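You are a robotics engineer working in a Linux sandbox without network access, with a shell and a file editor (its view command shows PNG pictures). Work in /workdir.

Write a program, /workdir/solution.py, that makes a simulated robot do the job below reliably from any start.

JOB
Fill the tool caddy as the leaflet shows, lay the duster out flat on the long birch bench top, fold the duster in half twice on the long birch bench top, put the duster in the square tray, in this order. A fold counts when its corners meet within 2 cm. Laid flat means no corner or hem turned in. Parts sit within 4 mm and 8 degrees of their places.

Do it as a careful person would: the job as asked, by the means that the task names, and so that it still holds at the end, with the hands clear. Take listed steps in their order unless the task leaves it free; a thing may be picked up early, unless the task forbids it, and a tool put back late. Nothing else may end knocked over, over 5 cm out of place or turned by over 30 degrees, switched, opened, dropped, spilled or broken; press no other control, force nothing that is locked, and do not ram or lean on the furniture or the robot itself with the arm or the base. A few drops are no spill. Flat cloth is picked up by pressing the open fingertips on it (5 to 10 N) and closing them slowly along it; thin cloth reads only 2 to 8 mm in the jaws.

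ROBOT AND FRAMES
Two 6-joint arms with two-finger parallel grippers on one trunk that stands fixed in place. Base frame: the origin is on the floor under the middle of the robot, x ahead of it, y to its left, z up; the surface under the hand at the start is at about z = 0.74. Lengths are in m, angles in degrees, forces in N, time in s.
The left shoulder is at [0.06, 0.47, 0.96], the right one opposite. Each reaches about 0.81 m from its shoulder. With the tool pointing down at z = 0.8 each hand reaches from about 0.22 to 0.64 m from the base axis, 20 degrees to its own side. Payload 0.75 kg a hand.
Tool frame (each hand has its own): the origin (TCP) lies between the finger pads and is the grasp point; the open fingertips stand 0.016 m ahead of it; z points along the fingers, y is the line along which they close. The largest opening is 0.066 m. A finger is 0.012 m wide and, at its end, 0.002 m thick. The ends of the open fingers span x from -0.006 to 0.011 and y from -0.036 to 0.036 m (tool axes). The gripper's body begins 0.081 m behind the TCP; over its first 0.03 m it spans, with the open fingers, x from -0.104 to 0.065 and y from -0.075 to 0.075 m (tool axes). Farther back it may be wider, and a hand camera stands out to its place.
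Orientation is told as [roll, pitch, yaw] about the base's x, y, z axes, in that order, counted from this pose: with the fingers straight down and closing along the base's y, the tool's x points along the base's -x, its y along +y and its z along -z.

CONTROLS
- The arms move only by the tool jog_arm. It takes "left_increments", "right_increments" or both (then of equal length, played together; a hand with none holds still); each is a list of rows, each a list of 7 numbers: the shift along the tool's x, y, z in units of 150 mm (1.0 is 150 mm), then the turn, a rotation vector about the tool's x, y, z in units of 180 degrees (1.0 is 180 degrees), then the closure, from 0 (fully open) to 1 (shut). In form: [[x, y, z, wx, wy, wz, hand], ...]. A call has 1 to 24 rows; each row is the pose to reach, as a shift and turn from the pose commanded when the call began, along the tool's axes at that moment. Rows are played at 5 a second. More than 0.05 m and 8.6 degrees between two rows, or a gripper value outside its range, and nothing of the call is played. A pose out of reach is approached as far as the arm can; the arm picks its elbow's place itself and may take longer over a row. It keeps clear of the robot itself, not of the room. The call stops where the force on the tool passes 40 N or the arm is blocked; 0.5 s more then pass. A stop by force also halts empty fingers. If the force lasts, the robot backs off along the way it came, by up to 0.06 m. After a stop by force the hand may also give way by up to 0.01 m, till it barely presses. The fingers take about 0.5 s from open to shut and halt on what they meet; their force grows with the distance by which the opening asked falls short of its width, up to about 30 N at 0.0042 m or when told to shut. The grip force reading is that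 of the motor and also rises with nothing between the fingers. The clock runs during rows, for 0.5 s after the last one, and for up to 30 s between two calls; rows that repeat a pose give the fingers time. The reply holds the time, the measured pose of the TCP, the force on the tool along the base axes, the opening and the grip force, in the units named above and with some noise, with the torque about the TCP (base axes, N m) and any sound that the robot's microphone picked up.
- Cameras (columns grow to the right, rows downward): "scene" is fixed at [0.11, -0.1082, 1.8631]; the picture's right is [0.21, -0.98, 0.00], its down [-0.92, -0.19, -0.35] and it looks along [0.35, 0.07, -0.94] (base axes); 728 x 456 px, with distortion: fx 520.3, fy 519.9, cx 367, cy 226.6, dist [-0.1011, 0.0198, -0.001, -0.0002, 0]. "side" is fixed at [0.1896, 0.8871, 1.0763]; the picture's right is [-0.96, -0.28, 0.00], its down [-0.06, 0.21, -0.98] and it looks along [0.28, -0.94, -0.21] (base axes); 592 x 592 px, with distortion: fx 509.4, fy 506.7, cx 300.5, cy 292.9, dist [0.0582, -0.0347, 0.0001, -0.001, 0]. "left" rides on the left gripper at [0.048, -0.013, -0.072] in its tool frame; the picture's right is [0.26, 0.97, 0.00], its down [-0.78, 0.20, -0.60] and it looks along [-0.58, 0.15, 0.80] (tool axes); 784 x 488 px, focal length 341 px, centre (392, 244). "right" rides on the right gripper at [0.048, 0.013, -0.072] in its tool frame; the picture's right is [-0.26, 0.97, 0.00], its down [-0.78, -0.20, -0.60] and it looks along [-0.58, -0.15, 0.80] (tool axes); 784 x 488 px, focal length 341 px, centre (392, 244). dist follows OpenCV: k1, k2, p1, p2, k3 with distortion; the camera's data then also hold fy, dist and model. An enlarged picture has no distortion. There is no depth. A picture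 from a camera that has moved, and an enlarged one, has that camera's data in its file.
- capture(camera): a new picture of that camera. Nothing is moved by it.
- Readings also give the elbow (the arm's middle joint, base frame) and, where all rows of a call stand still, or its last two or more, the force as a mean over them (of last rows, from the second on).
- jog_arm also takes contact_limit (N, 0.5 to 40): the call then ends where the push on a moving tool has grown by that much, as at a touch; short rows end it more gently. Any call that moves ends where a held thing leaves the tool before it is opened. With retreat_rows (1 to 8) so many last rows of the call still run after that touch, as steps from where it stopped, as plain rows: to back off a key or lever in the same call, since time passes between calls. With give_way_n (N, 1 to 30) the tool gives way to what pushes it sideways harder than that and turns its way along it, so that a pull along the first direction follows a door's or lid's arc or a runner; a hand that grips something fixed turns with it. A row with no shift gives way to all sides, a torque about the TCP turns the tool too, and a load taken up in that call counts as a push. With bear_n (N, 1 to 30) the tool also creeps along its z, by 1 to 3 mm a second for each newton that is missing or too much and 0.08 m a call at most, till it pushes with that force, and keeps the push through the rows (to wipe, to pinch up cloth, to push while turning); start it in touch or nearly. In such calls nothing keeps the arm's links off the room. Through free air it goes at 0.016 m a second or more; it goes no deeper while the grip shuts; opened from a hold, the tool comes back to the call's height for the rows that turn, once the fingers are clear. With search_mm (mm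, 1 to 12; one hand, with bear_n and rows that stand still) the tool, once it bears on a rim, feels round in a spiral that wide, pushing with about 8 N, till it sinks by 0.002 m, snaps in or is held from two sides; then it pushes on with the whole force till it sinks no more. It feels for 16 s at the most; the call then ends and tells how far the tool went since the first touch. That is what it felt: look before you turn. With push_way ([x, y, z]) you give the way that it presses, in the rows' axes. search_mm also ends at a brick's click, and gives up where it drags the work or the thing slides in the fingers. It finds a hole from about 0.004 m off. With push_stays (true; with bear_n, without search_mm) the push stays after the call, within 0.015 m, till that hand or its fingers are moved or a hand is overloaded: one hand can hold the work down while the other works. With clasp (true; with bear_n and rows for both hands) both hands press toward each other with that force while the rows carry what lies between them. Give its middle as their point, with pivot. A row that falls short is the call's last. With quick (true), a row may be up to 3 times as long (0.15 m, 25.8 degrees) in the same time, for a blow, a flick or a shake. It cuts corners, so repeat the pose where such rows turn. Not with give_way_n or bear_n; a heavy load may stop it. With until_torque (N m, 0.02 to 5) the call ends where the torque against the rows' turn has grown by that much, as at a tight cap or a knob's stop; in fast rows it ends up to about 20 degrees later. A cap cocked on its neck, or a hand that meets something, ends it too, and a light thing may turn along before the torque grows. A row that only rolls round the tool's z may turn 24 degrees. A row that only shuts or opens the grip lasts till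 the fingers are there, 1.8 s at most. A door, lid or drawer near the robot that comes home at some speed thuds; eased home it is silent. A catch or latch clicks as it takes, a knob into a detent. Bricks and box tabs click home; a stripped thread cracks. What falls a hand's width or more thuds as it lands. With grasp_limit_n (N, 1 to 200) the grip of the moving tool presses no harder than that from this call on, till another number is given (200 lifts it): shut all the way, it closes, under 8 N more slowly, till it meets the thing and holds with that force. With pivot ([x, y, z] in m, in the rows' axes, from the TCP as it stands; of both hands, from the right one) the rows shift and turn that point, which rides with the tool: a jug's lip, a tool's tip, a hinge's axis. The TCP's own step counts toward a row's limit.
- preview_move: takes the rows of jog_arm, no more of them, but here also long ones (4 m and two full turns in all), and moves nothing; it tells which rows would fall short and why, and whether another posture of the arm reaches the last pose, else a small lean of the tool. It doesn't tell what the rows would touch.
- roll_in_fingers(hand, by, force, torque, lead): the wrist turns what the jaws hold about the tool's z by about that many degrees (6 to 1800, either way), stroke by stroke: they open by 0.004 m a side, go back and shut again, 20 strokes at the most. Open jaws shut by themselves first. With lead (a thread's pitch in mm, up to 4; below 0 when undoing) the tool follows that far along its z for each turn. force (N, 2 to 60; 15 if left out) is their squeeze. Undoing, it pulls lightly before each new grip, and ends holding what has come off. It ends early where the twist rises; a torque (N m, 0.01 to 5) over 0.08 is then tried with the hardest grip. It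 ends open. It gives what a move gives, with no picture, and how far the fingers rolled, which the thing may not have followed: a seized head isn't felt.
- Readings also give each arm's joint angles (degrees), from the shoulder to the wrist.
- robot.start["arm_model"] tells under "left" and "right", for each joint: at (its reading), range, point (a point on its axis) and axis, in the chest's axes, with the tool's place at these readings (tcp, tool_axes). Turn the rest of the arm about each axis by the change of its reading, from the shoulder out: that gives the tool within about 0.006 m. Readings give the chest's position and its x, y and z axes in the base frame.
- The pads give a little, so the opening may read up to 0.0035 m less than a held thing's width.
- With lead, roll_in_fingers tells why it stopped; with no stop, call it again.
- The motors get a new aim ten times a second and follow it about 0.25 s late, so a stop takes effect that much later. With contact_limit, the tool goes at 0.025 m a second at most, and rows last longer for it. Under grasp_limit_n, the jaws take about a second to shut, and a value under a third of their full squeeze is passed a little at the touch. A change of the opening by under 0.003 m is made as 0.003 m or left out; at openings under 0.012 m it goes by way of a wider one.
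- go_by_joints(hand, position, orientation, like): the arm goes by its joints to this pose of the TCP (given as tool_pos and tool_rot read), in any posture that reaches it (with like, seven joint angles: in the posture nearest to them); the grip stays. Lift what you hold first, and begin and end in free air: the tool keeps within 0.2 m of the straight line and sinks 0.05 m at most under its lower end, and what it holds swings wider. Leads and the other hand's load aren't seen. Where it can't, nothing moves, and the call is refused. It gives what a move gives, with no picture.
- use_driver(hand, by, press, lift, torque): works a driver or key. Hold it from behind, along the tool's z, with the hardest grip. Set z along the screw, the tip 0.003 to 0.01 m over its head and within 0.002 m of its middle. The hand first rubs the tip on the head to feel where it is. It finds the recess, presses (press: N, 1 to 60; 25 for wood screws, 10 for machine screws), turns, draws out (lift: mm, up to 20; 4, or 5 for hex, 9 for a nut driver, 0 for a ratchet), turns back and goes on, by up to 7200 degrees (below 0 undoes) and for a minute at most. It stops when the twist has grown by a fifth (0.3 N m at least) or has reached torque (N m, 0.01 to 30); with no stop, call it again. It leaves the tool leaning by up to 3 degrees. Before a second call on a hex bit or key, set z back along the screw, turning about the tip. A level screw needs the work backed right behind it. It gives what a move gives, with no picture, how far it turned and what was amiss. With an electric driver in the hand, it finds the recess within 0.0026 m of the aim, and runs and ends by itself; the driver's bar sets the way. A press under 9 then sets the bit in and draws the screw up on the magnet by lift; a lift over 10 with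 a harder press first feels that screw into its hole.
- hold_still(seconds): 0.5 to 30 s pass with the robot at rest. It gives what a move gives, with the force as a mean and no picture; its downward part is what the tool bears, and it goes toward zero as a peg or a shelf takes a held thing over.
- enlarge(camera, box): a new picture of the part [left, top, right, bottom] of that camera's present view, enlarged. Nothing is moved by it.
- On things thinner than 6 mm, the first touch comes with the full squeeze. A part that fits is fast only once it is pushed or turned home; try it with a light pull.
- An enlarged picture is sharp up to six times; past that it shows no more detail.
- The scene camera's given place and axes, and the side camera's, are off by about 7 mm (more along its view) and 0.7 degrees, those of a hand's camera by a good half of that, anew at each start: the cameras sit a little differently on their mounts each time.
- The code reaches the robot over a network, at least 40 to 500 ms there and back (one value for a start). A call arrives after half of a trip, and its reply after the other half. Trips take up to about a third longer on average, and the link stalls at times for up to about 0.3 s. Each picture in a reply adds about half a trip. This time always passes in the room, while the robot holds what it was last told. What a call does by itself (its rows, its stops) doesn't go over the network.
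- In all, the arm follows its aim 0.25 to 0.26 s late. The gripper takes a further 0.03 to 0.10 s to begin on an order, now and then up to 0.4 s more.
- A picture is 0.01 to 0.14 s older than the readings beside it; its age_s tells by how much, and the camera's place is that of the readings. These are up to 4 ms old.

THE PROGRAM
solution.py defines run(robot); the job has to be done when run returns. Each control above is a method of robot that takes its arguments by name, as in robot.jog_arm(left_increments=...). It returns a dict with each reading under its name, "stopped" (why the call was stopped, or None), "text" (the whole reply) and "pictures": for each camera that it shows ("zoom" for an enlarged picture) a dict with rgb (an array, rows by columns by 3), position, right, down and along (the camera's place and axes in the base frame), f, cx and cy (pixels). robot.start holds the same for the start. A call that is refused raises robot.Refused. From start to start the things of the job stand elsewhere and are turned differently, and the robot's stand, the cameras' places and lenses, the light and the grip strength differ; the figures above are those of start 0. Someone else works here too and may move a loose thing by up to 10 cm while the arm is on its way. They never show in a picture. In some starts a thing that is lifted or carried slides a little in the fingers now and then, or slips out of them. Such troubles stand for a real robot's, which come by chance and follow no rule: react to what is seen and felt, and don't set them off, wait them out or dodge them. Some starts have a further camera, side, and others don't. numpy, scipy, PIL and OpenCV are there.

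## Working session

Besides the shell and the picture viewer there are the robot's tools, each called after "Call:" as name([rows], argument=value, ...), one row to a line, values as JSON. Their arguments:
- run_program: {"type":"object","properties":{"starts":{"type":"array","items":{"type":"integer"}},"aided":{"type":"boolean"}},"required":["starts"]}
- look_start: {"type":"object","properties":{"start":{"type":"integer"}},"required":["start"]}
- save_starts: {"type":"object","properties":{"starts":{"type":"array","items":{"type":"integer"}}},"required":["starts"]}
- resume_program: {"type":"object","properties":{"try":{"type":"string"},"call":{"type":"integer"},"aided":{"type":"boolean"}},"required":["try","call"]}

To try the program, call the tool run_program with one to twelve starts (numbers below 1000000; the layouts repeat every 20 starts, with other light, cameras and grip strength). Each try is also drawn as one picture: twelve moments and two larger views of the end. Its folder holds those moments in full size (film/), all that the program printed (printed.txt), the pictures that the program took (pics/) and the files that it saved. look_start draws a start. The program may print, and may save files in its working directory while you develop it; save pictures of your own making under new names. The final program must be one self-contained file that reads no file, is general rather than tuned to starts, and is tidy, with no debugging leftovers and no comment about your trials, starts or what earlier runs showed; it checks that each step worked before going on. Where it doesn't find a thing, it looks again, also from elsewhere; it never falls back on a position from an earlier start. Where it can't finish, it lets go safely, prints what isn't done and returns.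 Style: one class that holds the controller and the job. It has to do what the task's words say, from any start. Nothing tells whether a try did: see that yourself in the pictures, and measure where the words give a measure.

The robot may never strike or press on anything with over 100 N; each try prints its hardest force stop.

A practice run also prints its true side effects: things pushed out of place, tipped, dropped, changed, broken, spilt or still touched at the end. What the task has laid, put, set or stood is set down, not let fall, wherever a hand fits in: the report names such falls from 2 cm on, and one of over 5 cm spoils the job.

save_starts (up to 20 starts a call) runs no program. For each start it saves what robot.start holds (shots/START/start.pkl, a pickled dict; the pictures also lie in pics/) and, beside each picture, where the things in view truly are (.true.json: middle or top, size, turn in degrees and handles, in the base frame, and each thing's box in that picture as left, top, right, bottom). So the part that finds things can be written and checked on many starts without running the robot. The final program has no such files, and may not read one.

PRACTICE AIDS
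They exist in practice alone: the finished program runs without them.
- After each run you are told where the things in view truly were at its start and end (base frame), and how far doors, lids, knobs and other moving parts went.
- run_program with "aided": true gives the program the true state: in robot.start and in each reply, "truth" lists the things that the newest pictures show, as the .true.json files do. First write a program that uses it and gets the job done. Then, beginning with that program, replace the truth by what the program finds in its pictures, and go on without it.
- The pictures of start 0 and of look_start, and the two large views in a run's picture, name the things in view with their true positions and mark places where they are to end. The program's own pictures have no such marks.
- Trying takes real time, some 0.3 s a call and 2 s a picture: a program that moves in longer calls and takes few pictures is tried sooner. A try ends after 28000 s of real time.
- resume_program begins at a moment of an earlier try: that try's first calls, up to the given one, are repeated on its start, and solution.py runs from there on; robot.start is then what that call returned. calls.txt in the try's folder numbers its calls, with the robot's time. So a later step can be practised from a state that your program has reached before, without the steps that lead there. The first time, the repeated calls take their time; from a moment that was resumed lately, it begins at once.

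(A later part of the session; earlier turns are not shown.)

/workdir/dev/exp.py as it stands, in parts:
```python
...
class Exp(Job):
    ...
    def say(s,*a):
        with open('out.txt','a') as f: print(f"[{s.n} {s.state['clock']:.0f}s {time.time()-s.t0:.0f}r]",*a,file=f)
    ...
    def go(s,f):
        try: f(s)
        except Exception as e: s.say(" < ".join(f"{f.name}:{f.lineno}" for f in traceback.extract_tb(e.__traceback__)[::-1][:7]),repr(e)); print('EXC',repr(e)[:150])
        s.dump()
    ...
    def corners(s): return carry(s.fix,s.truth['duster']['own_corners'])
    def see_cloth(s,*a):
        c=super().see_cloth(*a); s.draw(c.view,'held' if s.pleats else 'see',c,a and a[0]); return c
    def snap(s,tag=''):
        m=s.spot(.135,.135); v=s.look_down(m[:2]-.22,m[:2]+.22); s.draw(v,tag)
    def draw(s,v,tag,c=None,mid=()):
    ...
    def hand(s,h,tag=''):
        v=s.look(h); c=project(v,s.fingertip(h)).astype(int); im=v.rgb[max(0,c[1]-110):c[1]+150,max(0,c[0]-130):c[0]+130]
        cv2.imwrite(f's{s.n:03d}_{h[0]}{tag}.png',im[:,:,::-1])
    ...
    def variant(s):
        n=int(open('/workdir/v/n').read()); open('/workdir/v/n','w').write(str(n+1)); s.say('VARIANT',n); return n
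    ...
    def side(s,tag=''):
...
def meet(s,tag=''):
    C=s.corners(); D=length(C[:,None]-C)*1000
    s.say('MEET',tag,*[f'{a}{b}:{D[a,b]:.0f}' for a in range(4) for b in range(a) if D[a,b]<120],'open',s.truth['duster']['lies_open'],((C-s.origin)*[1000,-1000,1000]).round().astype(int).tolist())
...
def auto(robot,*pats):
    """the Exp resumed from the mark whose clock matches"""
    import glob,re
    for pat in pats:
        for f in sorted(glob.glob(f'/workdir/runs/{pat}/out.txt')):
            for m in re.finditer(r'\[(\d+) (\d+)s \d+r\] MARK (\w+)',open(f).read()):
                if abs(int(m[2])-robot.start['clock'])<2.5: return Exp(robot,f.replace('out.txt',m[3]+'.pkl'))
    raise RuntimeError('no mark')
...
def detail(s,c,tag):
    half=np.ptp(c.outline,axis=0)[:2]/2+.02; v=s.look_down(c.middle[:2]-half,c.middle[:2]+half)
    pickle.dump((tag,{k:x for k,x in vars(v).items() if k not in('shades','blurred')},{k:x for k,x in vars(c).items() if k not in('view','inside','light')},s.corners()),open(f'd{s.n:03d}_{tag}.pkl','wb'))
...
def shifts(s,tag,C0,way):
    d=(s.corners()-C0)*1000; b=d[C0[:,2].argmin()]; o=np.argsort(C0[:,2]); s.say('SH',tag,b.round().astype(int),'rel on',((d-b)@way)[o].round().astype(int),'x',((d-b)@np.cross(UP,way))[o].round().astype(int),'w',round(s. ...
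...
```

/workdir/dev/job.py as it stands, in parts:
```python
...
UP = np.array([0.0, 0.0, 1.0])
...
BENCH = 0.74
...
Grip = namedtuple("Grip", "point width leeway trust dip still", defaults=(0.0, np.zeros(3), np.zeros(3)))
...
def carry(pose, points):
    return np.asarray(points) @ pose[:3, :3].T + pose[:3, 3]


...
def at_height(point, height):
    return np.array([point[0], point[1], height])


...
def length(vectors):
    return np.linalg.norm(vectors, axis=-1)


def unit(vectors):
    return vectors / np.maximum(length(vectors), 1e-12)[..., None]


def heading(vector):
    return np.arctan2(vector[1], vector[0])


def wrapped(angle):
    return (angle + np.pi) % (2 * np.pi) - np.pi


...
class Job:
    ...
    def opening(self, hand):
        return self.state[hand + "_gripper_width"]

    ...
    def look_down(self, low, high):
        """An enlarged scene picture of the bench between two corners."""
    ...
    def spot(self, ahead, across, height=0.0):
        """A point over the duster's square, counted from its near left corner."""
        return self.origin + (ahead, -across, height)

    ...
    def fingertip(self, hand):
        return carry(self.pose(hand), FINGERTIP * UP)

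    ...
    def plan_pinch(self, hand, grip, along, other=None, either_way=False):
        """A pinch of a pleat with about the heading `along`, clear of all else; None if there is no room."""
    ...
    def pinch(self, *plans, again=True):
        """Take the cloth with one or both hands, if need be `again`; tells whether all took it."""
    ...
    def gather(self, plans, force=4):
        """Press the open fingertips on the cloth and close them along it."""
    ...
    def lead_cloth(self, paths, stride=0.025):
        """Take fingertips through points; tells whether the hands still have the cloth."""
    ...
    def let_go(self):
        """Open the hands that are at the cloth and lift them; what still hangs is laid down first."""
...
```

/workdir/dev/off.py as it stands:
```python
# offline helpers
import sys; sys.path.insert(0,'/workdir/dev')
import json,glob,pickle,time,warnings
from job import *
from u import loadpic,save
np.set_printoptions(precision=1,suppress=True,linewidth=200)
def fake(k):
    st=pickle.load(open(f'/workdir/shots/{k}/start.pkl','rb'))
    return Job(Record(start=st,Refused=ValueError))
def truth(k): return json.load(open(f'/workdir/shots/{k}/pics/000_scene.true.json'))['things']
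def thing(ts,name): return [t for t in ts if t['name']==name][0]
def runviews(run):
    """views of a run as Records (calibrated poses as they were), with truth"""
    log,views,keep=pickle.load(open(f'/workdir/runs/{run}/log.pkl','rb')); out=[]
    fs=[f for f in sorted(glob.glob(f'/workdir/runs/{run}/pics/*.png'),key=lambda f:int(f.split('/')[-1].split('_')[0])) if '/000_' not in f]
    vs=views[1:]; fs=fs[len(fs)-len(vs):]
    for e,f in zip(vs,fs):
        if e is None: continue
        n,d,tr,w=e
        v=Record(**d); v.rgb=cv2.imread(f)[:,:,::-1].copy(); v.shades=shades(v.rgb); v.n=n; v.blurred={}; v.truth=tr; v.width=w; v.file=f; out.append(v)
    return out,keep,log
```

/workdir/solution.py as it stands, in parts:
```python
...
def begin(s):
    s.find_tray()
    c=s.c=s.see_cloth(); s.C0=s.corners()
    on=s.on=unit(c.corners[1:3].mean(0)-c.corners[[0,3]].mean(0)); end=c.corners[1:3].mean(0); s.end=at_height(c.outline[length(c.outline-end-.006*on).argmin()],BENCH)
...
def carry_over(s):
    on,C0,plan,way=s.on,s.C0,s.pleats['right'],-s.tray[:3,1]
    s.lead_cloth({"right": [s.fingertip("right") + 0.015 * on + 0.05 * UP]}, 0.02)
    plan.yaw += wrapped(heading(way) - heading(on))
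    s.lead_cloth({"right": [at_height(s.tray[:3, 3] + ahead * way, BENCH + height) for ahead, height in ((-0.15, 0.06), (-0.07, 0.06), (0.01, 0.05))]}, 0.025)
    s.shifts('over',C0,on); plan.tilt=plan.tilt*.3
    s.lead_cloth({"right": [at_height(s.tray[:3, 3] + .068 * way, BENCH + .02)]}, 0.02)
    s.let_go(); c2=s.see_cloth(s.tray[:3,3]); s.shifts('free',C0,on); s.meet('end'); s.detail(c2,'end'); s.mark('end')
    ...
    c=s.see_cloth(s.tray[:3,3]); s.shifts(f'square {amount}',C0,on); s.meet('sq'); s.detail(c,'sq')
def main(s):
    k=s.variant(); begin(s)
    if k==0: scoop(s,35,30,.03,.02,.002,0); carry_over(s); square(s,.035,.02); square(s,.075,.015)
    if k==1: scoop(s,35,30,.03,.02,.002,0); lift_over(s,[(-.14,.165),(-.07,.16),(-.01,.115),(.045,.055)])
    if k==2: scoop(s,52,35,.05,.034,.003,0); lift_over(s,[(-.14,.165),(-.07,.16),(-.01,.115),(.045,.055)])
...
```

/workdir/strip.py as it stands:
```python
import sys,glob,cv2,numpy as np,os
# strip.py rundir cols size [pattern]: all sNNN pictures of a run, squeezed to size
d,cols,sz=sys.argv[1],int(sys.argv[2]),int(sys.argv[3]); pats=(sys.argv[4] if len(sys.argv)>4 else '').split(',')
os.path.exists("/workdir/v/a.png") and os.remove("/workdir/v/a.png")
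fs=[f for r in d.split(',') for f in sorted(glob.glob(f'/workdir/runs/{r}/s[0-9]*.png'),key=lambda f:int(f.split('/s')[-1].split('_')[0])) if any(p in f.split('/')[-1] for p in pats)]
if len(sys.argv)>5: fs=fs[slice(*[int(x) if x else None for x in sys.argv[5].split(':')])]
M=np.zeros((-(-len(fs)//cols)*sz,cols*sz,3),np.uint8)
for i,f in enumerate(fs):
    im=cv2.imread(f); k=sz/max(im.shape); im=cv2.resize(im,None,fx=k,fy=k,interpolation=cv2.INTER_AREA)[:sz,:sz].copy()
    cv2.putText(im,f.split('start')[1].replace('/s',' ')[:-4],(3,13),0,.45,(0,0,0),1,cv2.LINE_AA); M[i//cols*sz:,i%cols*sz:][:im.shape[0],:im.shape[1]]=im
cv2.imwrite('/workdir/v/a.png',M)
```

Call:
resume_program(try="runs/045_start0", call=240, aided=true)

```text
start 0: the program ran to its end; ended at 654 s after 27 calls; force stops 0; side effects: none; picture: runs/060_start0/film.png
truly, at the start (base frame, m): parts tube middle [0.394, 0.044, 0.783], turned 16.0 degrees; parts tube middle [0.456, 0.061, 0.783], turned 40.0 degrees; parts tube middle [0.456, 0.205, 0.783], turned 17.0 degrees; parts tube middle [0.387, 0.169, 0.783], turned -112.0 degrees; gear oil dropper middle [0.342, 0.16, 0.789], turned -168.0 degrees; round pin punch middle [0.43, 0.13, 0.791], turned -90.0 degrees; duster middle [0.494, -0.188, 0.756], its own corners [[0.578, -0.139, 0.741], [0.59, -0.223, 0.748], [0.405, -0.196, 0.741], [0.432, -0.128, 0.741]], 27% lying open; long birch bench top top [0.67, -0.16, 0.74], turned -90.0 degrees; square tray top [0.413, -0.469, 0.744], turned -93.0 degrees; tool caddy middle [0.535, 0.13, 0.766], turned -90.0 degrees; caddy board middle [0.45, 0.13, 0.744], turned -90.0 degrees
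truly, at the end (base frame, m): parts tube middle [0.393, 0.045, 0.783], turned 15.0 degrees; parts tube middle [0.456, 0.061, 0.783], turned 43.0 degrees; parts tube middle [0.456, 0.206, 0.783], turned 17.0 degrees; parts tube middle [0.387, 0.17, 0.783], turned -112.0 degrees; gear oil dropper middle [0.342, 0.161, 0.789], turned -168.0 degrees; round pin punch middle [0.43, 0.131, 0.791], turned -90.0 degrees; duster middle [0.431, -0.452, 0.748], its own corners [[0.506, -0.399, 0.75], [0.497, -0.395, 0.757], [0.504, -0.372, 0.745], [0.494, -0.375, 0.756]], 27% lying open; long birch bench top top [0.67, -0.16, 0.74], turned -90.0 degrees; square tray top [0.413, -0.469, 0.744], turned -93.0 degrees
```

Call:
resume_program(try="runs/045_start0", call=240, aided=true)

```text
start 0: the program ran to its end; ended at 623 s after 13 calls; force stops 0; side effects: none; picture: runs/061_start0/film.png
truly, at the start (base frame, m): parts tube middle [0.394, 0.044, 0.783], turned 16.0 degrees; parts tube middle [0.456, 0.061, 0.783], turned 40.0 degrees; parts tube middle [0.456, 0.205, 0.783], turned 17.0 degrees; parts tube middle [0.387, 0.169, 0.783], turned -112.0 degrees; gear oil dropper middle [0.342, 0.16, 0.789], turned -168.0 degrees; round pin punch middle [0.43, 0.13, 0.791], turned -90.0 degrees; duster middle [0.494, -0.188, 0.756], its own corners [[0.578, -0.139, 0.741], [0.59, -0.223, 0.748], [0.405, -0.196, 0.741], [0.432, -0.128, 0.741]], 27% lying open; long birch bench top top [0.67, -0.16, 0.74], turned -90.0 degrees; square tray top [0.413, -0.469, 0.744], turned -93.0 degrees; tool caddy middle [0.535, 0.13, 0.766], turned -90.0 degrees; caddy board middle [0.45, 0.13, 0.744], turned -90.0 degrees
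truly, at the end (base frame, m): parts tube middle [0.393, 0.045, 0.783], turned 15.0 degrees; parts tube middle [0.456, 0.061, 0.783], turned 43.0 degrees; parts tube middle [0.456, 0.206, 0.783], turned 17.0 degrees; parts tube middle [0.387, 0.17, 0.783], turned -112.0 degrees; gear oil dropper middle [0.342, 0.161, 0.789], turned -168.0 degrees; round pin punch middle [0.43, 0.131, 0.791], turned -90.0 degrees; duster middle [0.415, -0.487, 0.748], its own corners [[0.485, -0.432, 0.753], [0.472, -0.426, 0.756], [0.495, -0.412, 0.745], [0.476, -0.403, 0.754]], 28% lying open; long birch bench top top [0.67, -0.16, 0.74], turned -90.0 degrees; square tray top [0.413, -0.469, 0.744], turned -93.0 degrees
```

Call:
resume_program(try="runs/045_start0", call=240, aided=true)

```text
start 0: the program ran to its end; ended at 623 s after 13 calls; force stops 0; side effects: none; picture: runs/062_start0/film.png
truly, at the start (base frame, m): parts tube middle [0.394, 0.044, 0.783], turned 16.0 degrees; parts tube middle [0.456, 0.061, 0.783], turned 40.0 degrees; parts tube middle [0.456, 0.205, 0.783], turned 17.0 degrees; parts tube middle [0.387, 0.169, 0.783], turned -112.0 degrees; gear oil dropper middle [0.342, 0.16, 0.789], turned -168.0 degrees; round pin punch middle [0.43, 0.13, 0.791], turned -90.0 degrees; duster middle [0.494, -0.188, 0.756], its own corners [[0.578, -0.139, 0.741], [0.59, -0.223, 0.748], [0.405, -0.196, 0.741], [0.432, -0.128, 0.741]], 27% lying open; long birch bench top top [0.67, -0.16, 0.74], turned -90.0 degrees; square tray top [0.413, -0.469, 0.744], turned -93.0 degrees; tool caddy middle [0.535, 0.13, 0.766], turned -90.0 degrees; caddy board middle [0.45, 0.13, 0.744], turned -90.0 degrees
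truly, at the end (base frame, m): parts tube middle [0.393, 0.045, 0.783], turned 15.0 degrees; parts tube middle [0.456, 0.061, 0.783], turned 43.0 degrees; parts tube middle [0.456, 0.206, 0.783], turned 17.0 degrees; parts tube middle [0.387, 0.17, 0.783], turned -112.0 degrees; gear oil dropper middle [0.342, 0.161, 0.789], turned -168.0 degrees; round pin punch middle [0.43, 0.131, 0.791], turned -90.0 degrees; duster middle [0.416, -0.486, 0.748], its own corners [[0.489, -0.435, 0.753], [0.472, -0.425, 0.755], [0.498, -0.415, 0.745], [0.482, -0.409, 0.756]], 27% lying open; long birch bench top top [0.67, -0.16, 0.74], turned -90.0 degrees; square tray top [0.413, -0.469, 0.744], turned -93.0 degrees
```

```bash
cd /workdir; for r in 060 061 062; do grep -h "SH\|MEET\|Error\|<" runs/${r}_*/out.txt | cut -d']' -f2- | cut -c1-130; done; cat det.py; python det.py "06[012]*" end,sq 3 0.45
```

```text
 SH scoop 35 30 0.03 0.02 0.002 0
 SH closed [ 0.2 14.2  6.1] [2 1 0] rel on [ 0  9  3 11] x [ 0 -1 -1  1] w 2.8 29.6
 SH over [   5 -333   16] rel on [ 0 14  4 15] x [ 0 -5 -2 -4] w 2.4 30.5
 SH free [   2 -374    4] rel on [ 0 18  0 19] x [ 0 -3 -2 -1] w 23.6 0.0
 MEET end 10:11 20:31 21:28 30:30 31:23 32:14 open 0.27 [[209, 412, 11], [200, 408, 16], [208, 382, 5], [198, 385, 15]]
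 SH square 0.02 [ 1 19  0] rel on [ 0 -3  2 -3] x [0 1 1 1] w 40.8 0.2
 MEET sq 10:11 20:28 21:26 30:26 31:18 32:15 open 0.27 [[211, 390, 12], [202, 385, 17], [209, 363, 5], [200, 368, 16]]
 SH square 0.015 [ 5 12  0] rel on [ 0  0 -1  1] x [ 0  0 -1  0] w 44.8 0.1
 MEET sq 10:12 20:28 21:27 30:27 31:20 32:15 open 0.27 [[216, 378, 10], [207, 374, 17], [214, 351, 5], [204, 354, 16]]
 SH scoop 35 30 0.03 0.02 0.002 0
 SH closed [ 0.3 12.8  4.4] [2 1 0] rel on [ 0  9  0 10] x [ 0 -4 -2 -3] w 2.6 29.6
 SH over [  -1 -372    4] rel on [  0   8 -13   6] x [  0 -16 -10 -17] w 2.4 30.5
 SH free [  -1 -383    4] rel on [  0   8 -11   8] x [  0 -14 -11 -16] w 24.4 0.0
 MEET end 10:15 20:24 21:29 30:30 31:23 32:23 open 0.28 [[195, 412, 13], [182, 406, 16], [205, 391, 5], [186, 383, 14]]
 SH scoop 52 35 0.05 0.034 0.003 0
 SH closed [ 0.9 29.3  9.6] [ 4 10  0] rel on [ 0  2 -1  4] x [ 0 -3 -2 -2] w 2.8 27.7
 SH over [   3 -368    4] rel on [  0   8 -10   2] x [  0 -15  -8 -25] w 2.2 26.4
 SH free [   2 -386    4] rel on [ 0  8 -8  4] x [  0 -13  -8 -19] w 24.4 0.0
 MEET end 10:20 20:23 21:30 30:27 31:19 32:20 open 0.27 [[199, 415, 13], [182, 405, 15], [208, 394, 5], [192, 389, 16]]
# det.py RUNPAT tags cols cell_mm: rectified closeups
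import sys; sys.path.insert(0,'/workdir/dev')
from off import *
import os
def load(f):
    tag,v,c,C=pickle.load(open(f,'rb')); v=Record(**v); v.shades=shades(v.rgb); return tag,v,Record(**c),C
def files(pats,tags): return [f for p in pats.split(',') for f in sorted(glob.glob(f'/workdir/runs/{p}/d*.pkl')) if f.split('_')[-1][:-4] in tags.split(',')]
def rect(v,mid,half,cell,z=.745):
    g=ground(mid[:2]-half,mid[:2]+half,z,cell)[::-1,::-1]
    return g,np.ascontiguousarray(np.nan_to_num(sample(v.rgb.astype(np.float32),project(v,g))).astype(np.uint8))
def sheet(ims,cols):
    h=max(i.shape[0] for i in ims); w=max(i.shape[1] for i in ims); M=np.zeros((-(-len(ims)//cols)*h,cols*w,3),np.uint8)
    for i,im in enumerate(ims): M[i//cols*h:,i%cols*w:][:im.shape[0],:im.shape[1]]=im
    os.path.exists("/workdir/v/a.png") and os.remove("/workdir/v/a.png")
    cv2.imwrite('/workdir/v/a.png',M[:,:,::-1])
def pix(v,g,p):
    eye=v.pose[:3,3]; q=eye+(p-eye)*(g[0,0,2]-eye[2])/(p[2]-eye[2]); cell=g[0,0,0]-g[1,0,0]
    return (int((g[0,0,1]-q[1])/cell),int((g[0,0,0]-q[0])/cell))
if __name__=='__main__':
    ims=[]; cell=float(sys.argv[4])/1000
    for f in files(sys.argv[1],sys.argv[2]):
        tag,v,c,C=load(f); g,t=rect(v,c.middle,np.array([.1,.175 if tag[-1]=='1' else .11]),cell)
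        for i,p in enumerate(C): q=pix(v,g,p); cv2.circle(t,q,2,(255,0,0),-1); cv2.putText(t,str(i),(q[0]+4,q[1]+4),0,.45,(255,0,0),1)
        cv2.putText(t,f.split('start')[1].replace('/d',' ')[:-4]+f' {c.share:.2f} {(c.sides*1000).round().astype(int)}',(3,13),0,.45,(0,0,0),1,cv2.LINE_AA); ims.append(t)
    sheet(ims,int(sys.argv[3]))
```

View /workdir/v/a.png

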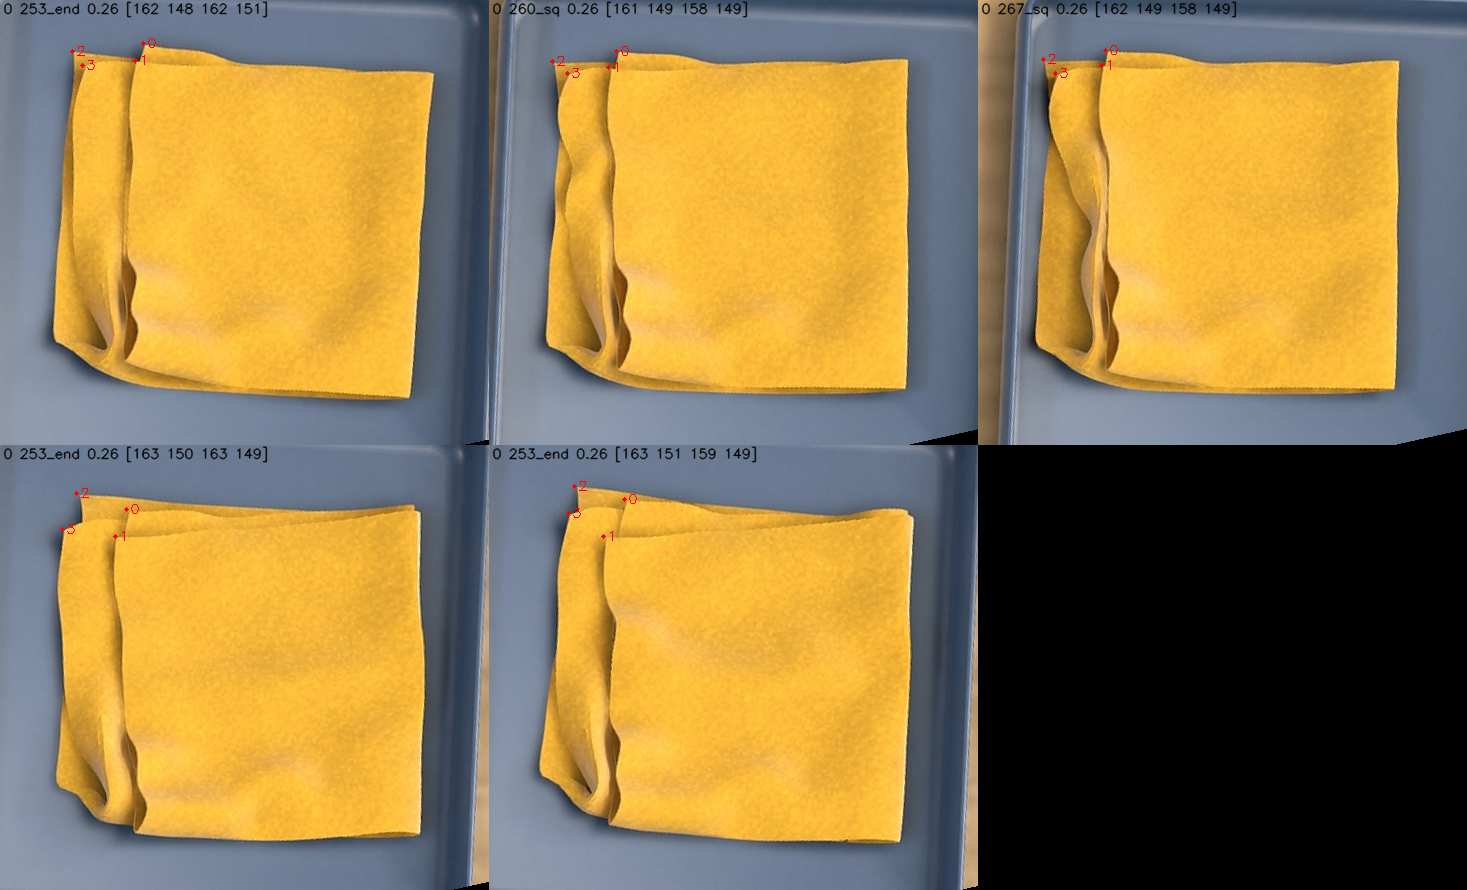

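```bash
cd /workdir; grep -l "force=\|,force\|, 8)\|,10)" runs/0[34]*/solution.py | sort | awk -F_ '!s[$1]++'; for r in 036_start0 037_start13 038* 039* 04[0-8]*; do for d in runs/$r; do echo $d $(grep -h "MEET" $d/out.txt 2>/dev/null | tail -2 | cut -d']' -f2- | cut -d'[' -f1); done; done 2>/dev/null | cut -c1-200
```

```text
runs/030_start13/solution.py
runs/033_start13/solution.py
runs/036_start0 MEET held 10:7 20:12 21:18 30:11 31:14 32:20 open 0.23 MEET end 10:7 20:14 21:19 30:11 31:16 32:21 open 0.26
runs/037_start13 MEET held 10:21 20:14 21:30 30:15 31:21 32:15 open 0.23 MEET end 10:50 20:20 21:54 30:7 31:47 32:16 open 0.27
runs/038_start0 MEET sm 10:14 32:29 open 0.5 MEET f1 10:4 32:29 open 0.5
runs/039_start13
runs/040_start13
runs/041_start13 MEET lifted 10:19 20:9 21:20 30:17 31:17 32:11 open 0.19 MEET end 10:18 20:12 21:24 30:12 31:15 32:13 open 0.25
runs/042_start0 MEET lifted 10:113 20:58 30:29 31:89 32:68 open 0.17 MEET end 20:52 30:29 31:94 32:70 open 0.23
runs/043_start13 MEET lifted 10:116 20:11 21:106 30:21 31:97 32:10 open 0.19 MEET end 20:14 30:17 31:108 32:21 open 0.26
runs/044_start0 MEET (-0.002, 0.04, 2, 0) w 2.4 2.4 shift MEET (0.003, 0.04, 2, 0.5) w 2.2 2.2 shift
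runs/045_start0 MEET lifted 10:11 20:20 21:24 30:23 31:21 32:13 open 0.2 MEET end 10:14 20:24 21:34 30:26 31:30 32:15 open 0.26
runs/046_start1 MEET lifted 10:24 20:15 21:15 30:15 31:14 32:6 open 0.21 MEET end 10:30 20:15 21:21 30:12 31:22 32:7 open 0.27
runs/047_start4 MEET f2 10:11 32:17 open 0.49 MEET end 10:11 32:17 open 0.49
runs/048_start0 MEET before 10:9 20:22 21:28 30:20 31:21 32:14 open 0.27 MEET before 10:11 20:21 21:30 30:19 31:24 32:13 open 0.28
```

```bash
cd /workdir; python - <<'EOF'
s=open('solution.py').read()
a=s.index("def main(s):")
s=s[:a]+'''def hard(s,inset,across,width,force):
    Job.gather.__defaults__=(force,)
    plan=s.plan_pinch("right",Grip(s.end-inset*s.on,width,0),heading(s.on)+(0 if across else np.pi/2),either_way=True)
    s.pinch(plan,again=False); s.shifts(f'held {inset} {across} {width} {force}',s.C0,s.on); s.hand('right','cl')
    s.lead_cloth({"right": [s.fingertip("right") + 0.03 * UP]}, 0.02); s.shifts('lift',s.C0,s.on); s.side('up')
    return s.opening('right')
def main(s):
    k=s.variant(); begin(s); s.sides=True
    if k==0: hard(s,.012,True,.05,14); carry_over(s)
    if k==1: hard(s,.04,False,.05,14); carry_over(s)
def run(robot): auto(robot,'045_*','046_*','037_*','036_*').go(main)
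'''
open('solution.py','w').write(s)
EOF
echo 0 > v/n
```

```text
(no output)
```

Call:
resume_program(try="runs/045_start0", call=240, aided=true)

```text
start 0: the program ran to its end; ended at 625 s after 18 calls; force stops 0; side effects: none; picture: runs/063_start0/film.png
truly, at the start (base frame, m): parts tube middle [0.394, 0.044, 0.783], turned 16.0 degrees; parts tube middle [0.456, 0.061, 0.783], turned 40.0 degrees; parts tube middle [0.456, 0.205, 0.783], turned 17.0 degrees; parts tube middle [0.387, 0.169, 0.783], turned -112.0 degrees; gear oil dropper middle [0.342, 0.16, 0.789], turned -168.0 degrees; round pin punch middle [0.43, 0.13, 0.791], turned -90.0 degrees; duster middle [0.494, -0.188, 0.756], its own corners [[0.578, -0.139, 0.741], [0.59, -0.223, 0.748], [0.405, -0.196, 0.741], [0.432, -0.128, 0.741]], 27% lying open; long birch bench top top [0.67, -0.16, 0.74], turned -90.0 degrees; square tray top [0.413, -0.469, 0.744], turned -93.0 degrees; tool caddy middle [0.535, 0.13, 0.766], turned -90.0 degrees; caddy board middle [0.45, 0.13, 0.744], turned -90.0 degrees
truly, at the end (base frame, m): parts tube middle [0.393, 0.045, 0.783], turned 15.0 degrees; parts tube middle [0.456, 0.061, 0.783], turned 43.0 degrees; parts tube middle [0.456, 0.206, 0.783], turned 17.0 degrees; parts tube middle [0.387, 0.17, 0.783], turned -112.0 degrees; gear oil dropper middle [0.342, 0.161, 0.789], turned -168.0 degrees; round pin punch middle [0.43, 0.131, 0.791], turned -90.0 degrees; duster middle [0.423, -0.479, 0.75], its own corners [[0.508, -0.426, 0.75], [0.465, -0.416, 0.755], [0.506, -0.422, 0.745], [0.498, -0.418, 0.752]], 25% lying open; long birch bench top top [0.67, -0.16, 0.74], turned -90.0 degrees; square tray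 top [0.413, -0.469, 0.744], turned -93.0 degrees
```

Call:
resume_program(try="runs/045_start0", call=240, aided=true)

```text
start 0: the program ran to its end; ended at 627 s after 19 calls; force stops 0; side effects: none; picture: runs/064_start0/film.png
truly, at the start (base frame, m): parts tube middle [0.394, 0.044, 0.783], turned 16.0 degrees; parts tube middle [0.456, 0.061, 0.783], turned 40.0 degrees; parts tube middle [0.456, 0.205, 0.783], turned 17.0 degrees; parts tube middle [0.387, 0.169, 0.783], turned -112.0 degrees; gear oil dropper middle [0.342, 0.16, 0.789], turned -168.0 degrees; round pin punch middle [0.43, 0.13, 0.791], turned -90.0 degrees; duster middle [0.494, -0.188, 0.756], its own corners [[0.578, -0.139, 0.741], [0.59, -0.223, 0.748], [0.405, -0.196, 0.741], [0.432, -0.128, 0.741]], 27% lying open; long birch bench top top [0.67, -0.16, 0.74], turned -90.0 degrees; square tray top [0.413, -0.469, 0.744], turned -93.0 degrees; tool caddy middle [0.535, 0.13, 0.766], turned -90.0 degrees; caddy board middle [0.45, 0.13, 0.744], turned -90.0 degrees
truly, at the end (base frame, m): parts tube middle [0.393, 0.045, 0.783], turned 15.0 degrees; parts tube middle [0.456, 0.061, 0.783], turned 43.0 degrees; parts tube middle [0.456, 0.206, 0.783], turned 17.0 degrees; parts tube middle [0.387, 0.17, 0.783], turned -112.0 degrees; gear oil dropper middle [0.342, 0.161, 0.789], turned -168.0 degrees; round pin punch middle [0.43, 0.131, 0.791], turned -90.0 degrees; duster middle [0.418, -0.484, 0.748], its own corners [[0.495, -0.461, 0.745], [0.488, -0.473, 0.757], [0.481, -0.373, 0.745], [0.471, -0.375, 0.756]], 33% lying open; long birch bench top top [0.67, -0.16, 0.74], turned -90.0 degrees; square tray top [0.413, -0.469, 0.744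], turned -93.0 degrees
```

```bash
cd /workdir; for r in 063 064; do grep -h "SH\|MEET\|Error\|<" runs/${r}_*/out.txt | cut -d']' -f2- | cut -c1-130; done; python strip.py 063_start0,064_start0 4 300
```

```text
 SH held 0.012 True 0.05 14 [  7 -17   0] rel on [ 0 -1 -1  2] x [ 0 -2 -1  0] w 1.6 30.0
 SH lift [ 17 -32   0] rel on [ 0 -2 -3  0] x [ 0 -4 -1 -2] w 1.6 30.2
 SH over [  10 -348    4] rel on [  0  -8  -6 -13] x [  0  -2   0 -33] w 1.6 30.0
 SH free [  10 -393    4] rel on [  0  -8  -6 -12] x [  0  -2   0 -34] w 23.6 0.1
 MEET end 10:44 20:7 21:43 30:13 31:33 32:11 open 0.25 [[218, 405, 10], [175, 396, 15], [216, 401, 5], [208, 397, 12]]
 SH held 0.04 False 0.05 14 [ -1 -11   0] rel on [ 0  5  0 11] x [ 0 -1 -1 -5] w 7.6 23.0
 SH lift [ -2 -17   0] rel on [ 0  8  0 21] x [ 0 -3 -2 -7] w 2.2 29.8
 SH over [  -6 -314    1] rel on [  0  59 -11  74] x [0 2 0 4] w 2.2 30.2
 SH free [ -15 -344    4] rel on [ 0 76  0 94] x [ 0 10 -2 13] w 24.2 0.0
 MEET end 10:18 20:89 21:101 30:90 31:99 32:15 open 0.33 [[205, 440, 5], [198, 453, 17], [191, 353, 5], [181, 355, 16]]
```

View /workdir/v/a.png

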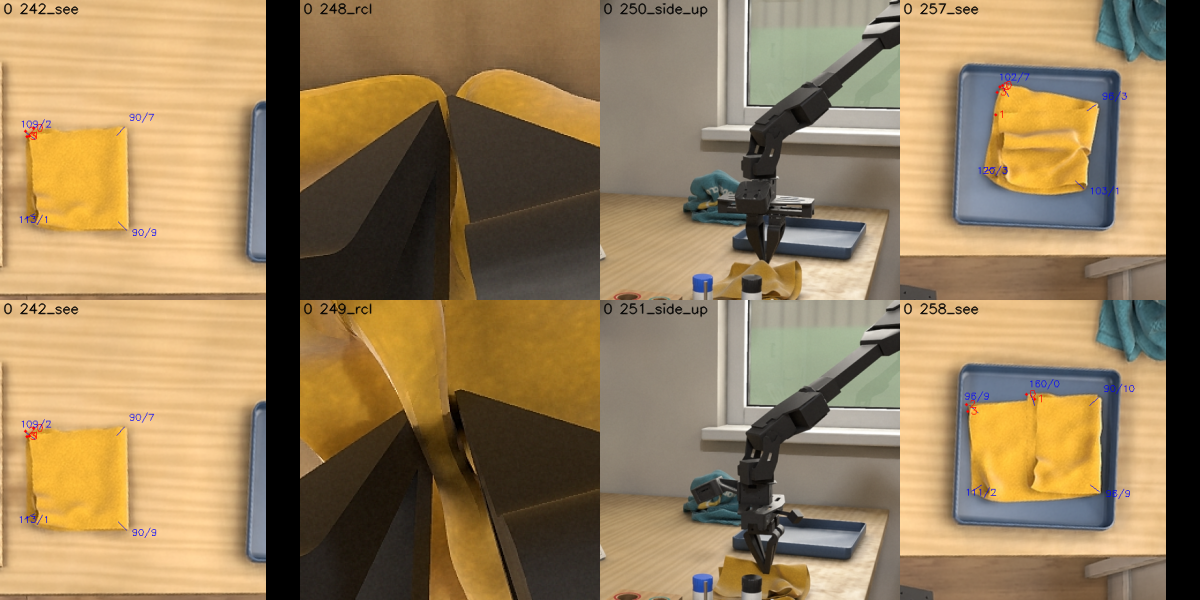

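```bash
cd /workdir; python - <<'EOF'
s=open('solution.py').read()
a=s.index("def main(s):")
s=s[:a]+'''def rel(s,tag):
    C=s.corners(); o=np.argsort(s.C0[:,2]); d=(C-C[o[0]])[o]*1000
    s.say('SH',tag,d[1:].round().astype(int).tolist(),'max',round(length(C[:,None]-C).max()*1000),'w',round(s.opening('right')*1000,1))
def corner(s,depth,width):
    c=s.c; d=s.d=unit(c.corners[1]-c.corners[3]); rel(s,'before')
    plan=s.plan_pinch("right",Grip(c.corners[1]-depth*d,width,0),heading(d),either_way=True)
    s.pinch(plan,again=False); rel(s,'held'); s.hand('right','cl'); s.snap('held')
    return plan
def main(s):
    k=s.variant(); begin(s); s.sides=True
    plan=corner(s,.022,.06); d=s.d; p=at_height(s.fingertip('right'),BENCH); T=at_height(s.tray[:3,3],BENCH); D=unit(-s.tray[:3,0]-s.tray[:3,1]); way=-s.tray[:3,1]
    def go(tag,*pts,face=None):
        if face is not None: plan.yaw+=wrapped(heading(face)-heading(s.d)); s.d=face
        s.lead_cloth({'right':list(pts)},.022); s.snap(tag); rel(s,tag)
    if k==0:
        go('lift',p+.015*d+.05*UP)
        go('a',T-.15*way+.06*UP,face=way)
        go('b',T-.04*way+.03*s.tray[:3,0]+.06*UP)
        go('c',T+.03*D+.05*UP,T+.1*D+.02*UP,face=D)
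    if k==1:
        go('lift',p+.05*UP,p-.03*d+.13*UP,p-.05*d+.22*UP); s.side('hang')
        go('a',T-.11*D+.22*UP,face=D); s.side('a')
        go('b',T-.07*D+.18*UP,T+.0*D+.12*UP); s.side('b')
        go('c',T+.06*D+.06*UP,T+.1*D+.02*UP)
    s.let_go(); c2=s.see_cloth(s.tray[:3,3]); rel(s,'free'); s.meet('end'); s.detail(c2,'end')
def run(robot): auto(robot,'045_*','046_*','037_*','036_*').go(main)
'''
open('solution.py','w').write(s)
s=open('dev/exp.py').read()
s=s.replace("m=s.spot(.135,.135); v=s.look_down(m[:2]-.22,m[:2]+.22); s.draw(v,tag)","m=carry(s.fix,s.truth['duster']['centre']) if not s.pleats else at_height(s.fingertip(list(s.pleats)[0]),BENCH)+[.04,.06,0]; v=s.look_down(m[:2]-.22,m[:2]+.22); s.draw(v,tag,None,m)")
open('dev/exp.py','w').write(s)
EOF
echo 0 > v/n
```

```text
(no output)
```

Call:
resume_program(try="runs/045_start0", call=240, aided=true)

```text
start 0: the program ran to its end; ended at 628 s after 22 calls; force stops 0; side effects: none; picture: runs/065_start0/film.png
truly, at the start (base frame, m): parts tube middle [0.394, 0.044, 0.783], turned 16.0 degrees; parts tube middle [0.456, 0.061, 0.783], turned 40.0 degrees; parts tube middle [0.456, 0.205, 0.783], turned 17.0 degrees; parts tube middle [0.387, 0.169, 0.783], turned -112.0 degrees; gear oil dropper middle [0.342, 0.16, 0.789], turned -168.0 degrees; round pin punch middle [0.43, 0.13, 0.791], turned -90.0 degrees; duster middle [0.494, -0.188, 0.756], its own corners [[0.578, -0.139, 0.741], [0.59, -0.223, 0.748], [0.405, -0.196, 0.741], [0.432, -0.128, 0.741]], 27% lying open; long birch bench top top [0.67, -0.16, 0.74], turned -90.0 degrees; square tray top [0.413, -0.469, 0.744], turned -93.0 degrees; tool caddy middle [0.535, 0.13, 0.766], turned -90.0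 degrees; caddy board middle [0.45, 0.13, 0.744], turned -90.0 degrees
truly, at the end (base frame, m): parts tube middle [0.393, 0.045, 0.783], turned 15.0 degrees; parts tube middle [0.456, 0.061, 0.783], turned 43.0 degrees; parts tube middle [0.456, 0.206, 0.783], turned 17.0 degrees; parts tube middle [0.387, 0.17, 0.783], turned -112.0 degrees; gear oil dropper middle [0.342, 0.161, 0.789], turned -168.0 degrees; round pin punch middle [0.43, 0.131, 0.791], turned -90.0 degrees; duster middle [0.399, -0.481, 0.75], its own corners [[0.461, -0.411, 0.753], [0.449, -0.41, 0.758], [0.464, -0.395, 0.745], [0.451, -0.4, 0.756]], 25% lying open; long birch bench top top [0.67, -0.16, 0.74], turned -90.0 degrees; square tray top [0.413, -0.469, 0.744], turned -93.0 degrees
```

Call:
resume_program(try="runs/045_start0", call=240, aided=true)

```text
start 0: the program ran to its end; ended at 630 s after 25 calls; force stops 0; side effects: none; picture: runs/066_start0/film.png
truly, at the start (base frame, m): parts tube middle [0.394, 0.044, 0.783], turned 16.0 degrees; parts tube middle [0.456, 0.061, 0.783], turned 40.0 degrees; parts tube middle [0.456, 0.205, 0.783], turned 17.0 degrees; parts tube middle [0.387, 0.169, 0.783], turned -112.0 degrees; gear oil dropper middle [0.342, 0.16, 0.789], turned -168.0 degrees; round pin punch middle [0.43, 0.13, 0.791], turned -90.0 degrees; duster middle [0.494, -0.188, 0.756], its own corners [[0.578, -0.139, 0.741], [0.59, -0.223, 0.748], [0.405, -0.196, 0.741], [0.432, -0.128, 0.741]], 27% lying open; long birch bench top top [0.67, -0.16, 0.74], turned -90.0 degrees; square tray top [0.413, -0.469, 0.744], turned -93.0 degrees; tool caddy middle [0.535, 0.13, 0.766], turned -90.0 degrees; caddy board middle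 [0.45, 0.13, 0.744], turned -90.0 degrees
truly, at the end (base frame, m): parts tube middle [0.393, 0.045, 0.783], turned 15.0 degrees; parts tube middle [0.456, 0.061, 0.783], turned 43.0 degrees; parts tube middle [0.456, 0.206, 0.783], turned 17.0 degrees; parts tube middle [0.387, 0.17, 0.783], turned -112.0 degrees; gear oil dropper middle [0.342, 0.161, 0.789], turned -168.0 degrees; round pin punch middle [0.43, 0.131, 0.791], turned -90.0 degrees; duster middle [0.405, -0.49, 0.752], its own corners [[0.471, -0.421, 0.75], [0.458, -0.417, 0.753], [0.462, -0.427, 0.745], [0.477, -0.423, 0.753]], 24% lying open; long birch bench top top [0.67, -0.16, 0.74], turned -90.0 degrees; square tray top [0.413, -0.469, 0.744], turned -93.0 degrees
```

```bash
cd /workdir; for r in 065 066; do grep -h "SH\|MEET\|Error\|<" runs/${r}_*/out.txt | cut -d']' -f2- | cut -c1-130; done; python strip.py 065_start0,066_start0 6 250
```

```text
 SH before [[4, -12, 2], [-8, -2, 9], [-7, -6, 11]] max 17 w 66.0
 SH held [[3, -11, 3], [-9, -2, 9], [-9, -10, 11]] max 17 w 2.0
 SH lift [[2, -11, 3], [-9, -2, 9], [-9, -9, 10]] max 16 w 2.0
 SH a [[9, -9, 3], [-6, -8, 9], [-2, -14, 10]] max 17 w 2.0
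 SH b [[9, -10, 6], [-6, -9, 10], [-1, -16, 7]] max 17 w 2.0
 SH c [[-3, -16, 8], [-13, -5, 10], [-15, -15, 12]] max 24 w 2.0
 SH free [[-3, -16, 8], [-13, -5, 11], [-15, -15, 13]] max 25 w 24.0
 MEET end 10:13 20:18 21:25 30:15 31:10 32:18 open 0.25 [[171, 391, 13], [159, 390, 18], [174, 375, 5], [161, 380, 16]]
 SH before [[4, -12, 2], [-8, -2, 9], [-7, -6, 11]] max 17 w 66.0
 SH held [[3, -11, 3], [-9, -1, 8], [-8, -9, 11]] max 16 w 2.0
 SH lift [[19, 21, 24], [14, 13, 9], [18, 34, 38]] max 54 w 2.0
 SH a [[18, 26, 24], [11, 16, 8], [16, 38, 38]] max 56 w 2.0
 SH b [[9, 5, 4], [16, 2, 8], [-7, 9, 2]] max 25 w 2.0
 SH c [[9, 5, 4], [15, 4, 7], [-3, 10, 9]] max 19 w 2.0
 SH free [[9, 6, 5], [15, 4, 8], [-4, 10, 8]] max 20 w 24.0
 MEET end 10:14 20:12 21:13 30:7 31:20 32:17 open 0.24 [[181, 401, 10], [168, 397, 13], [172, 407, 5], [187, 403, 13]]
```

View /workdir/v/a.png

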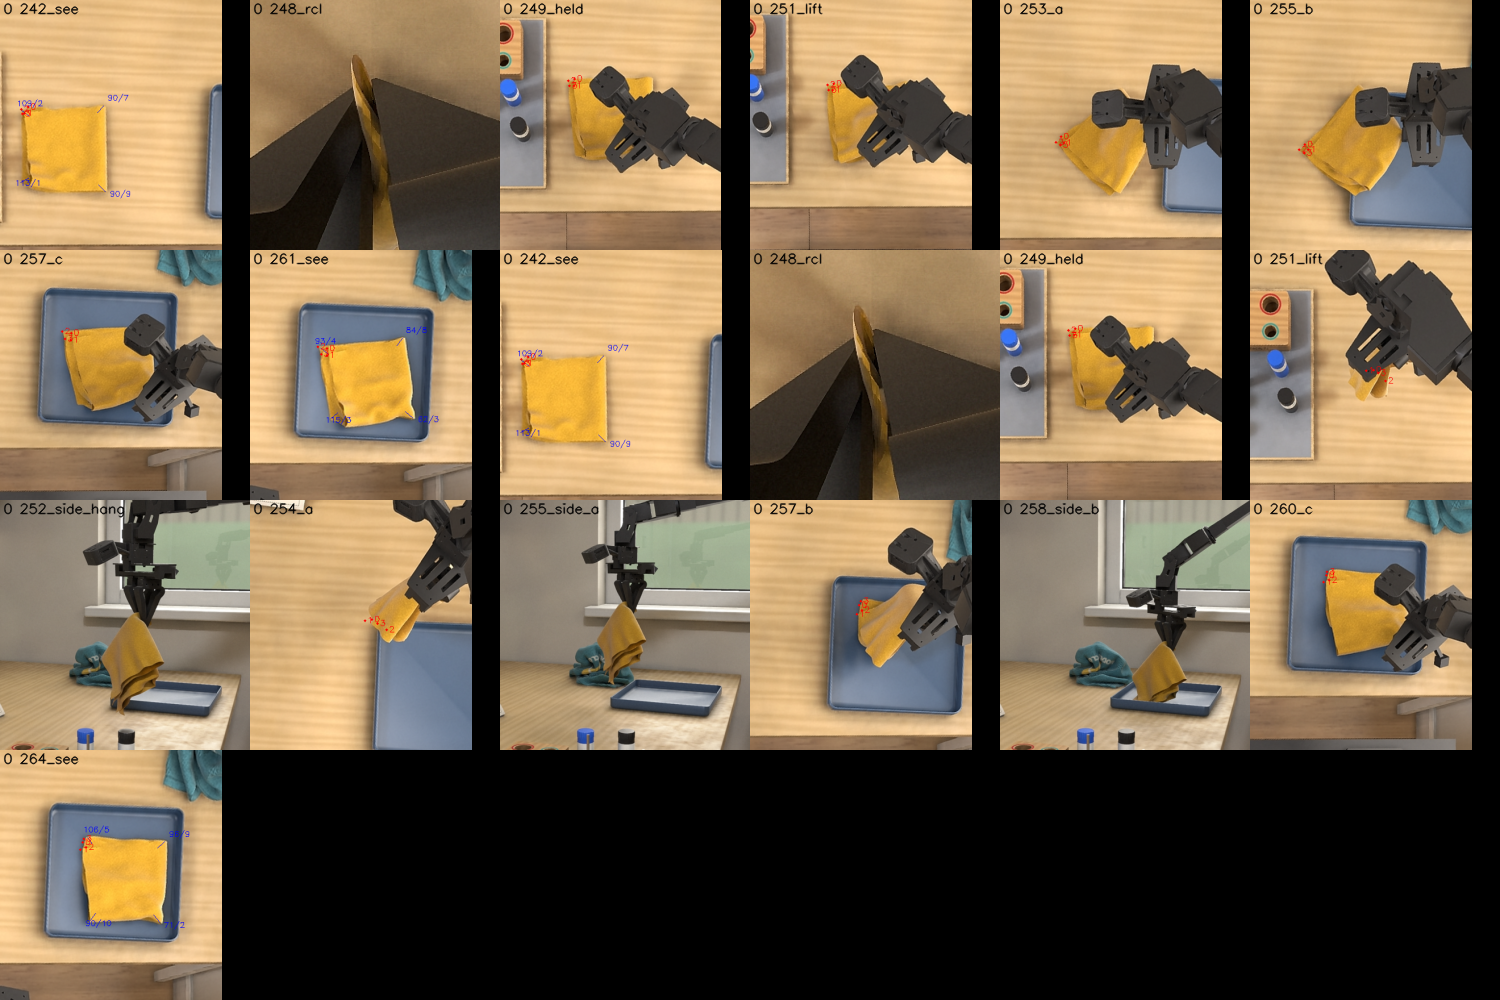

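```bash
cd /workdir; python - <<'EOF'
s=open('solution.py').read()
a=s.index("    if k==0:\n        go('lift'")
b=s.index("    s.let_go(); c2=s.see_cloth(s.tray[:3,3]); rel(s,'free')")
s=s[:a]+'''    h=(.1,.14,.165)[k]
    go('lift',p+.01*d+.04*UP,p+.03*way+h*UP)
    go('a',T-.15*D+h*UP,face=way)
    go('b',T-.08*D+h*UP,T-.02*D+h*UP,face=D)
    go('c',T+.035*D+min(h,.115)*UP,T+.07*D+.065*UP,T+.09*D+.02*UP)
'''+s[b:]
s=s.replace("s.snap(tag); rel(s,tag)","tag in 'bc' and s.snap(tag); tag in 'bc' and rel(s,tag)").replace("s.hand('right','cl'); s.snap('held')","")
open('solution.py','w').write(s)
EOF
echo 0 > v/n
```

```text
(no output)
```

Call:
resume_program(try="runs/045_start0", call=240, aided=true)

```text
start 0: the program ran to its end; ended at 627 s after 18 calls; force stops 0; side effects: none; picture: runs/067_start0/film.png
truly, at the start (base frame, m): parts tube middle [0.394, 0.044, 0.783], turned 16.0 degrees; parts tube middle [0.456, 0.061, 0.783], turned 40.0 degrees; parts tube middle [0.456, 0.205, 0.783], turned 17.0 degrees; parts tube middle [0.387, 0.169, 0.783], turned -112.0 degrees; gear oil dropper middle [0.342, 0.16, 0.789], turned -168.0 degrees; round pin punch middle [0.43, 0.13, 0.791], turned -90.0 degrees; duster middle [0.494, -0.188, 0.756], its own corners [[0.578, -0.139, 0.741], [0.59, -0.223, 0.748], [0.405, -0.196, 0.741], [0.432, -0.128, 0.741]], 27% lying open; long birch bench top top [0.67, -0.16, 0.74], turned -90.0 degrees; square tray top [0.413, -0.469, 0.744], turned -93.0 degrees; tool caddy middle [0.535, 0.13, 0.766], turned -90.0 degrees; caddy board middle [0.45, 0.13, 0.744], turned -90.0 degrees
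truly, at the end (base frame, m): parts tube middle [0.393, 0.045, 0.783], turned 15.0 degrees; parts tube middle [0.456, 0.061, 0.783], turned 43.0 degrees; parts tube middle [0.456, 0.206, 0.783], turned 17.0 degrees; parts tube middle [0.387, 0.17, 0.783], turned -112.0 degrees; gear oil dropper middle [0.342, 0.161, 0.789], turned -168.0 degrees; round pin punch middle [0.43, 0.131, 0.791], turned -90.0 degrees; duster middle [0.412, -0.484, 0.751], its own corners [[0.481, -0.421, 0.75], [0.472, -0.421, 0.756], [0.489, -0.407, 0.745], [0.475, -0.41, 0.755]], 25% lying open; long birch bench top top [0.67, -0.16, 0.74], turned -90.0 degrees; square tray top [0.413, -0.469, 0.744], turned -93.0 degrees
```

Call:
resume_program(try="runs/045_start0", call=240, aided=true)

```text
start 0: the program ran to its end; ended at 628 s after 18 calls; force stops 0; side effects: none; picture: runs/068_start0/film.png
truly, at the start (base frame, m): parts tube middle [0.394, 0.044, 0.783], turned 16.0 degrees; parts tube middle [0.456, 0.061, 0.783], turned 40.0 degrees; parts tube middle [0.456, 0.205, 0.783], turned 17.0 degrees; parts tube middle [0.387, 0.169, 0.783], turned -112.0 degrees; gear oil dropper middle [0.342, 0.16, 0.789], turned -168.0 degrees; round pin punch middle [0.43, 0.13, 0.791], turned -90.0 degrees; duster middle [0.494, -0.188, 0.756], its own corners [[0.578, -0.139, 0.741], [0.59, -0.223, 0.748], [0.405, -0.196, 0.741], [0.432, -0.128, 0.741]], 27% lying open; long birch bench top top [0.67, -0.16, 0.74], turned -90.0 degrees; square tray top [0.413, -0.469, 0.744], turned -93.0 degrees; tool caddy middle [0.535, 0.13, 0.766], turned -90.0 degrees; caddy board middle [0.45, 0.13, 0.744], turned -90.0 degrees
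truly, at the end (base frame, m): parts tube middle [0.393, 0.045, 0.783], turned 15.0 degrees; parts tube middle [0.456, 0.061, 0.783], turned 43.0 degrees; parts tube middle [0.456, 0.206, 0.783], turned 17.0 degrees; parts tube middle [0.387, 0.17, 0.783], turned -112.0 degrees; gear oil dropper middle [0.342, 0.161, 0.789], turned -168.0 degrees; round pin punch middle [0.43, 0.131, 0.791], turned -90.0 degrees; duster middle [0.406, -0.485, 0.752], its own corners [[0.476, -0.423, 0.75], [0.466, -0.416, 0.754], [0.485, -0.418, 0.745], [0.472, -0.414, 0.754]], 24% lying open; long birch bench top top [0.67, -0.16, 0.74], turned -90.0 degrees; square tray top [0.413, -0.469, 0.744], turned -93.0 degrees
```

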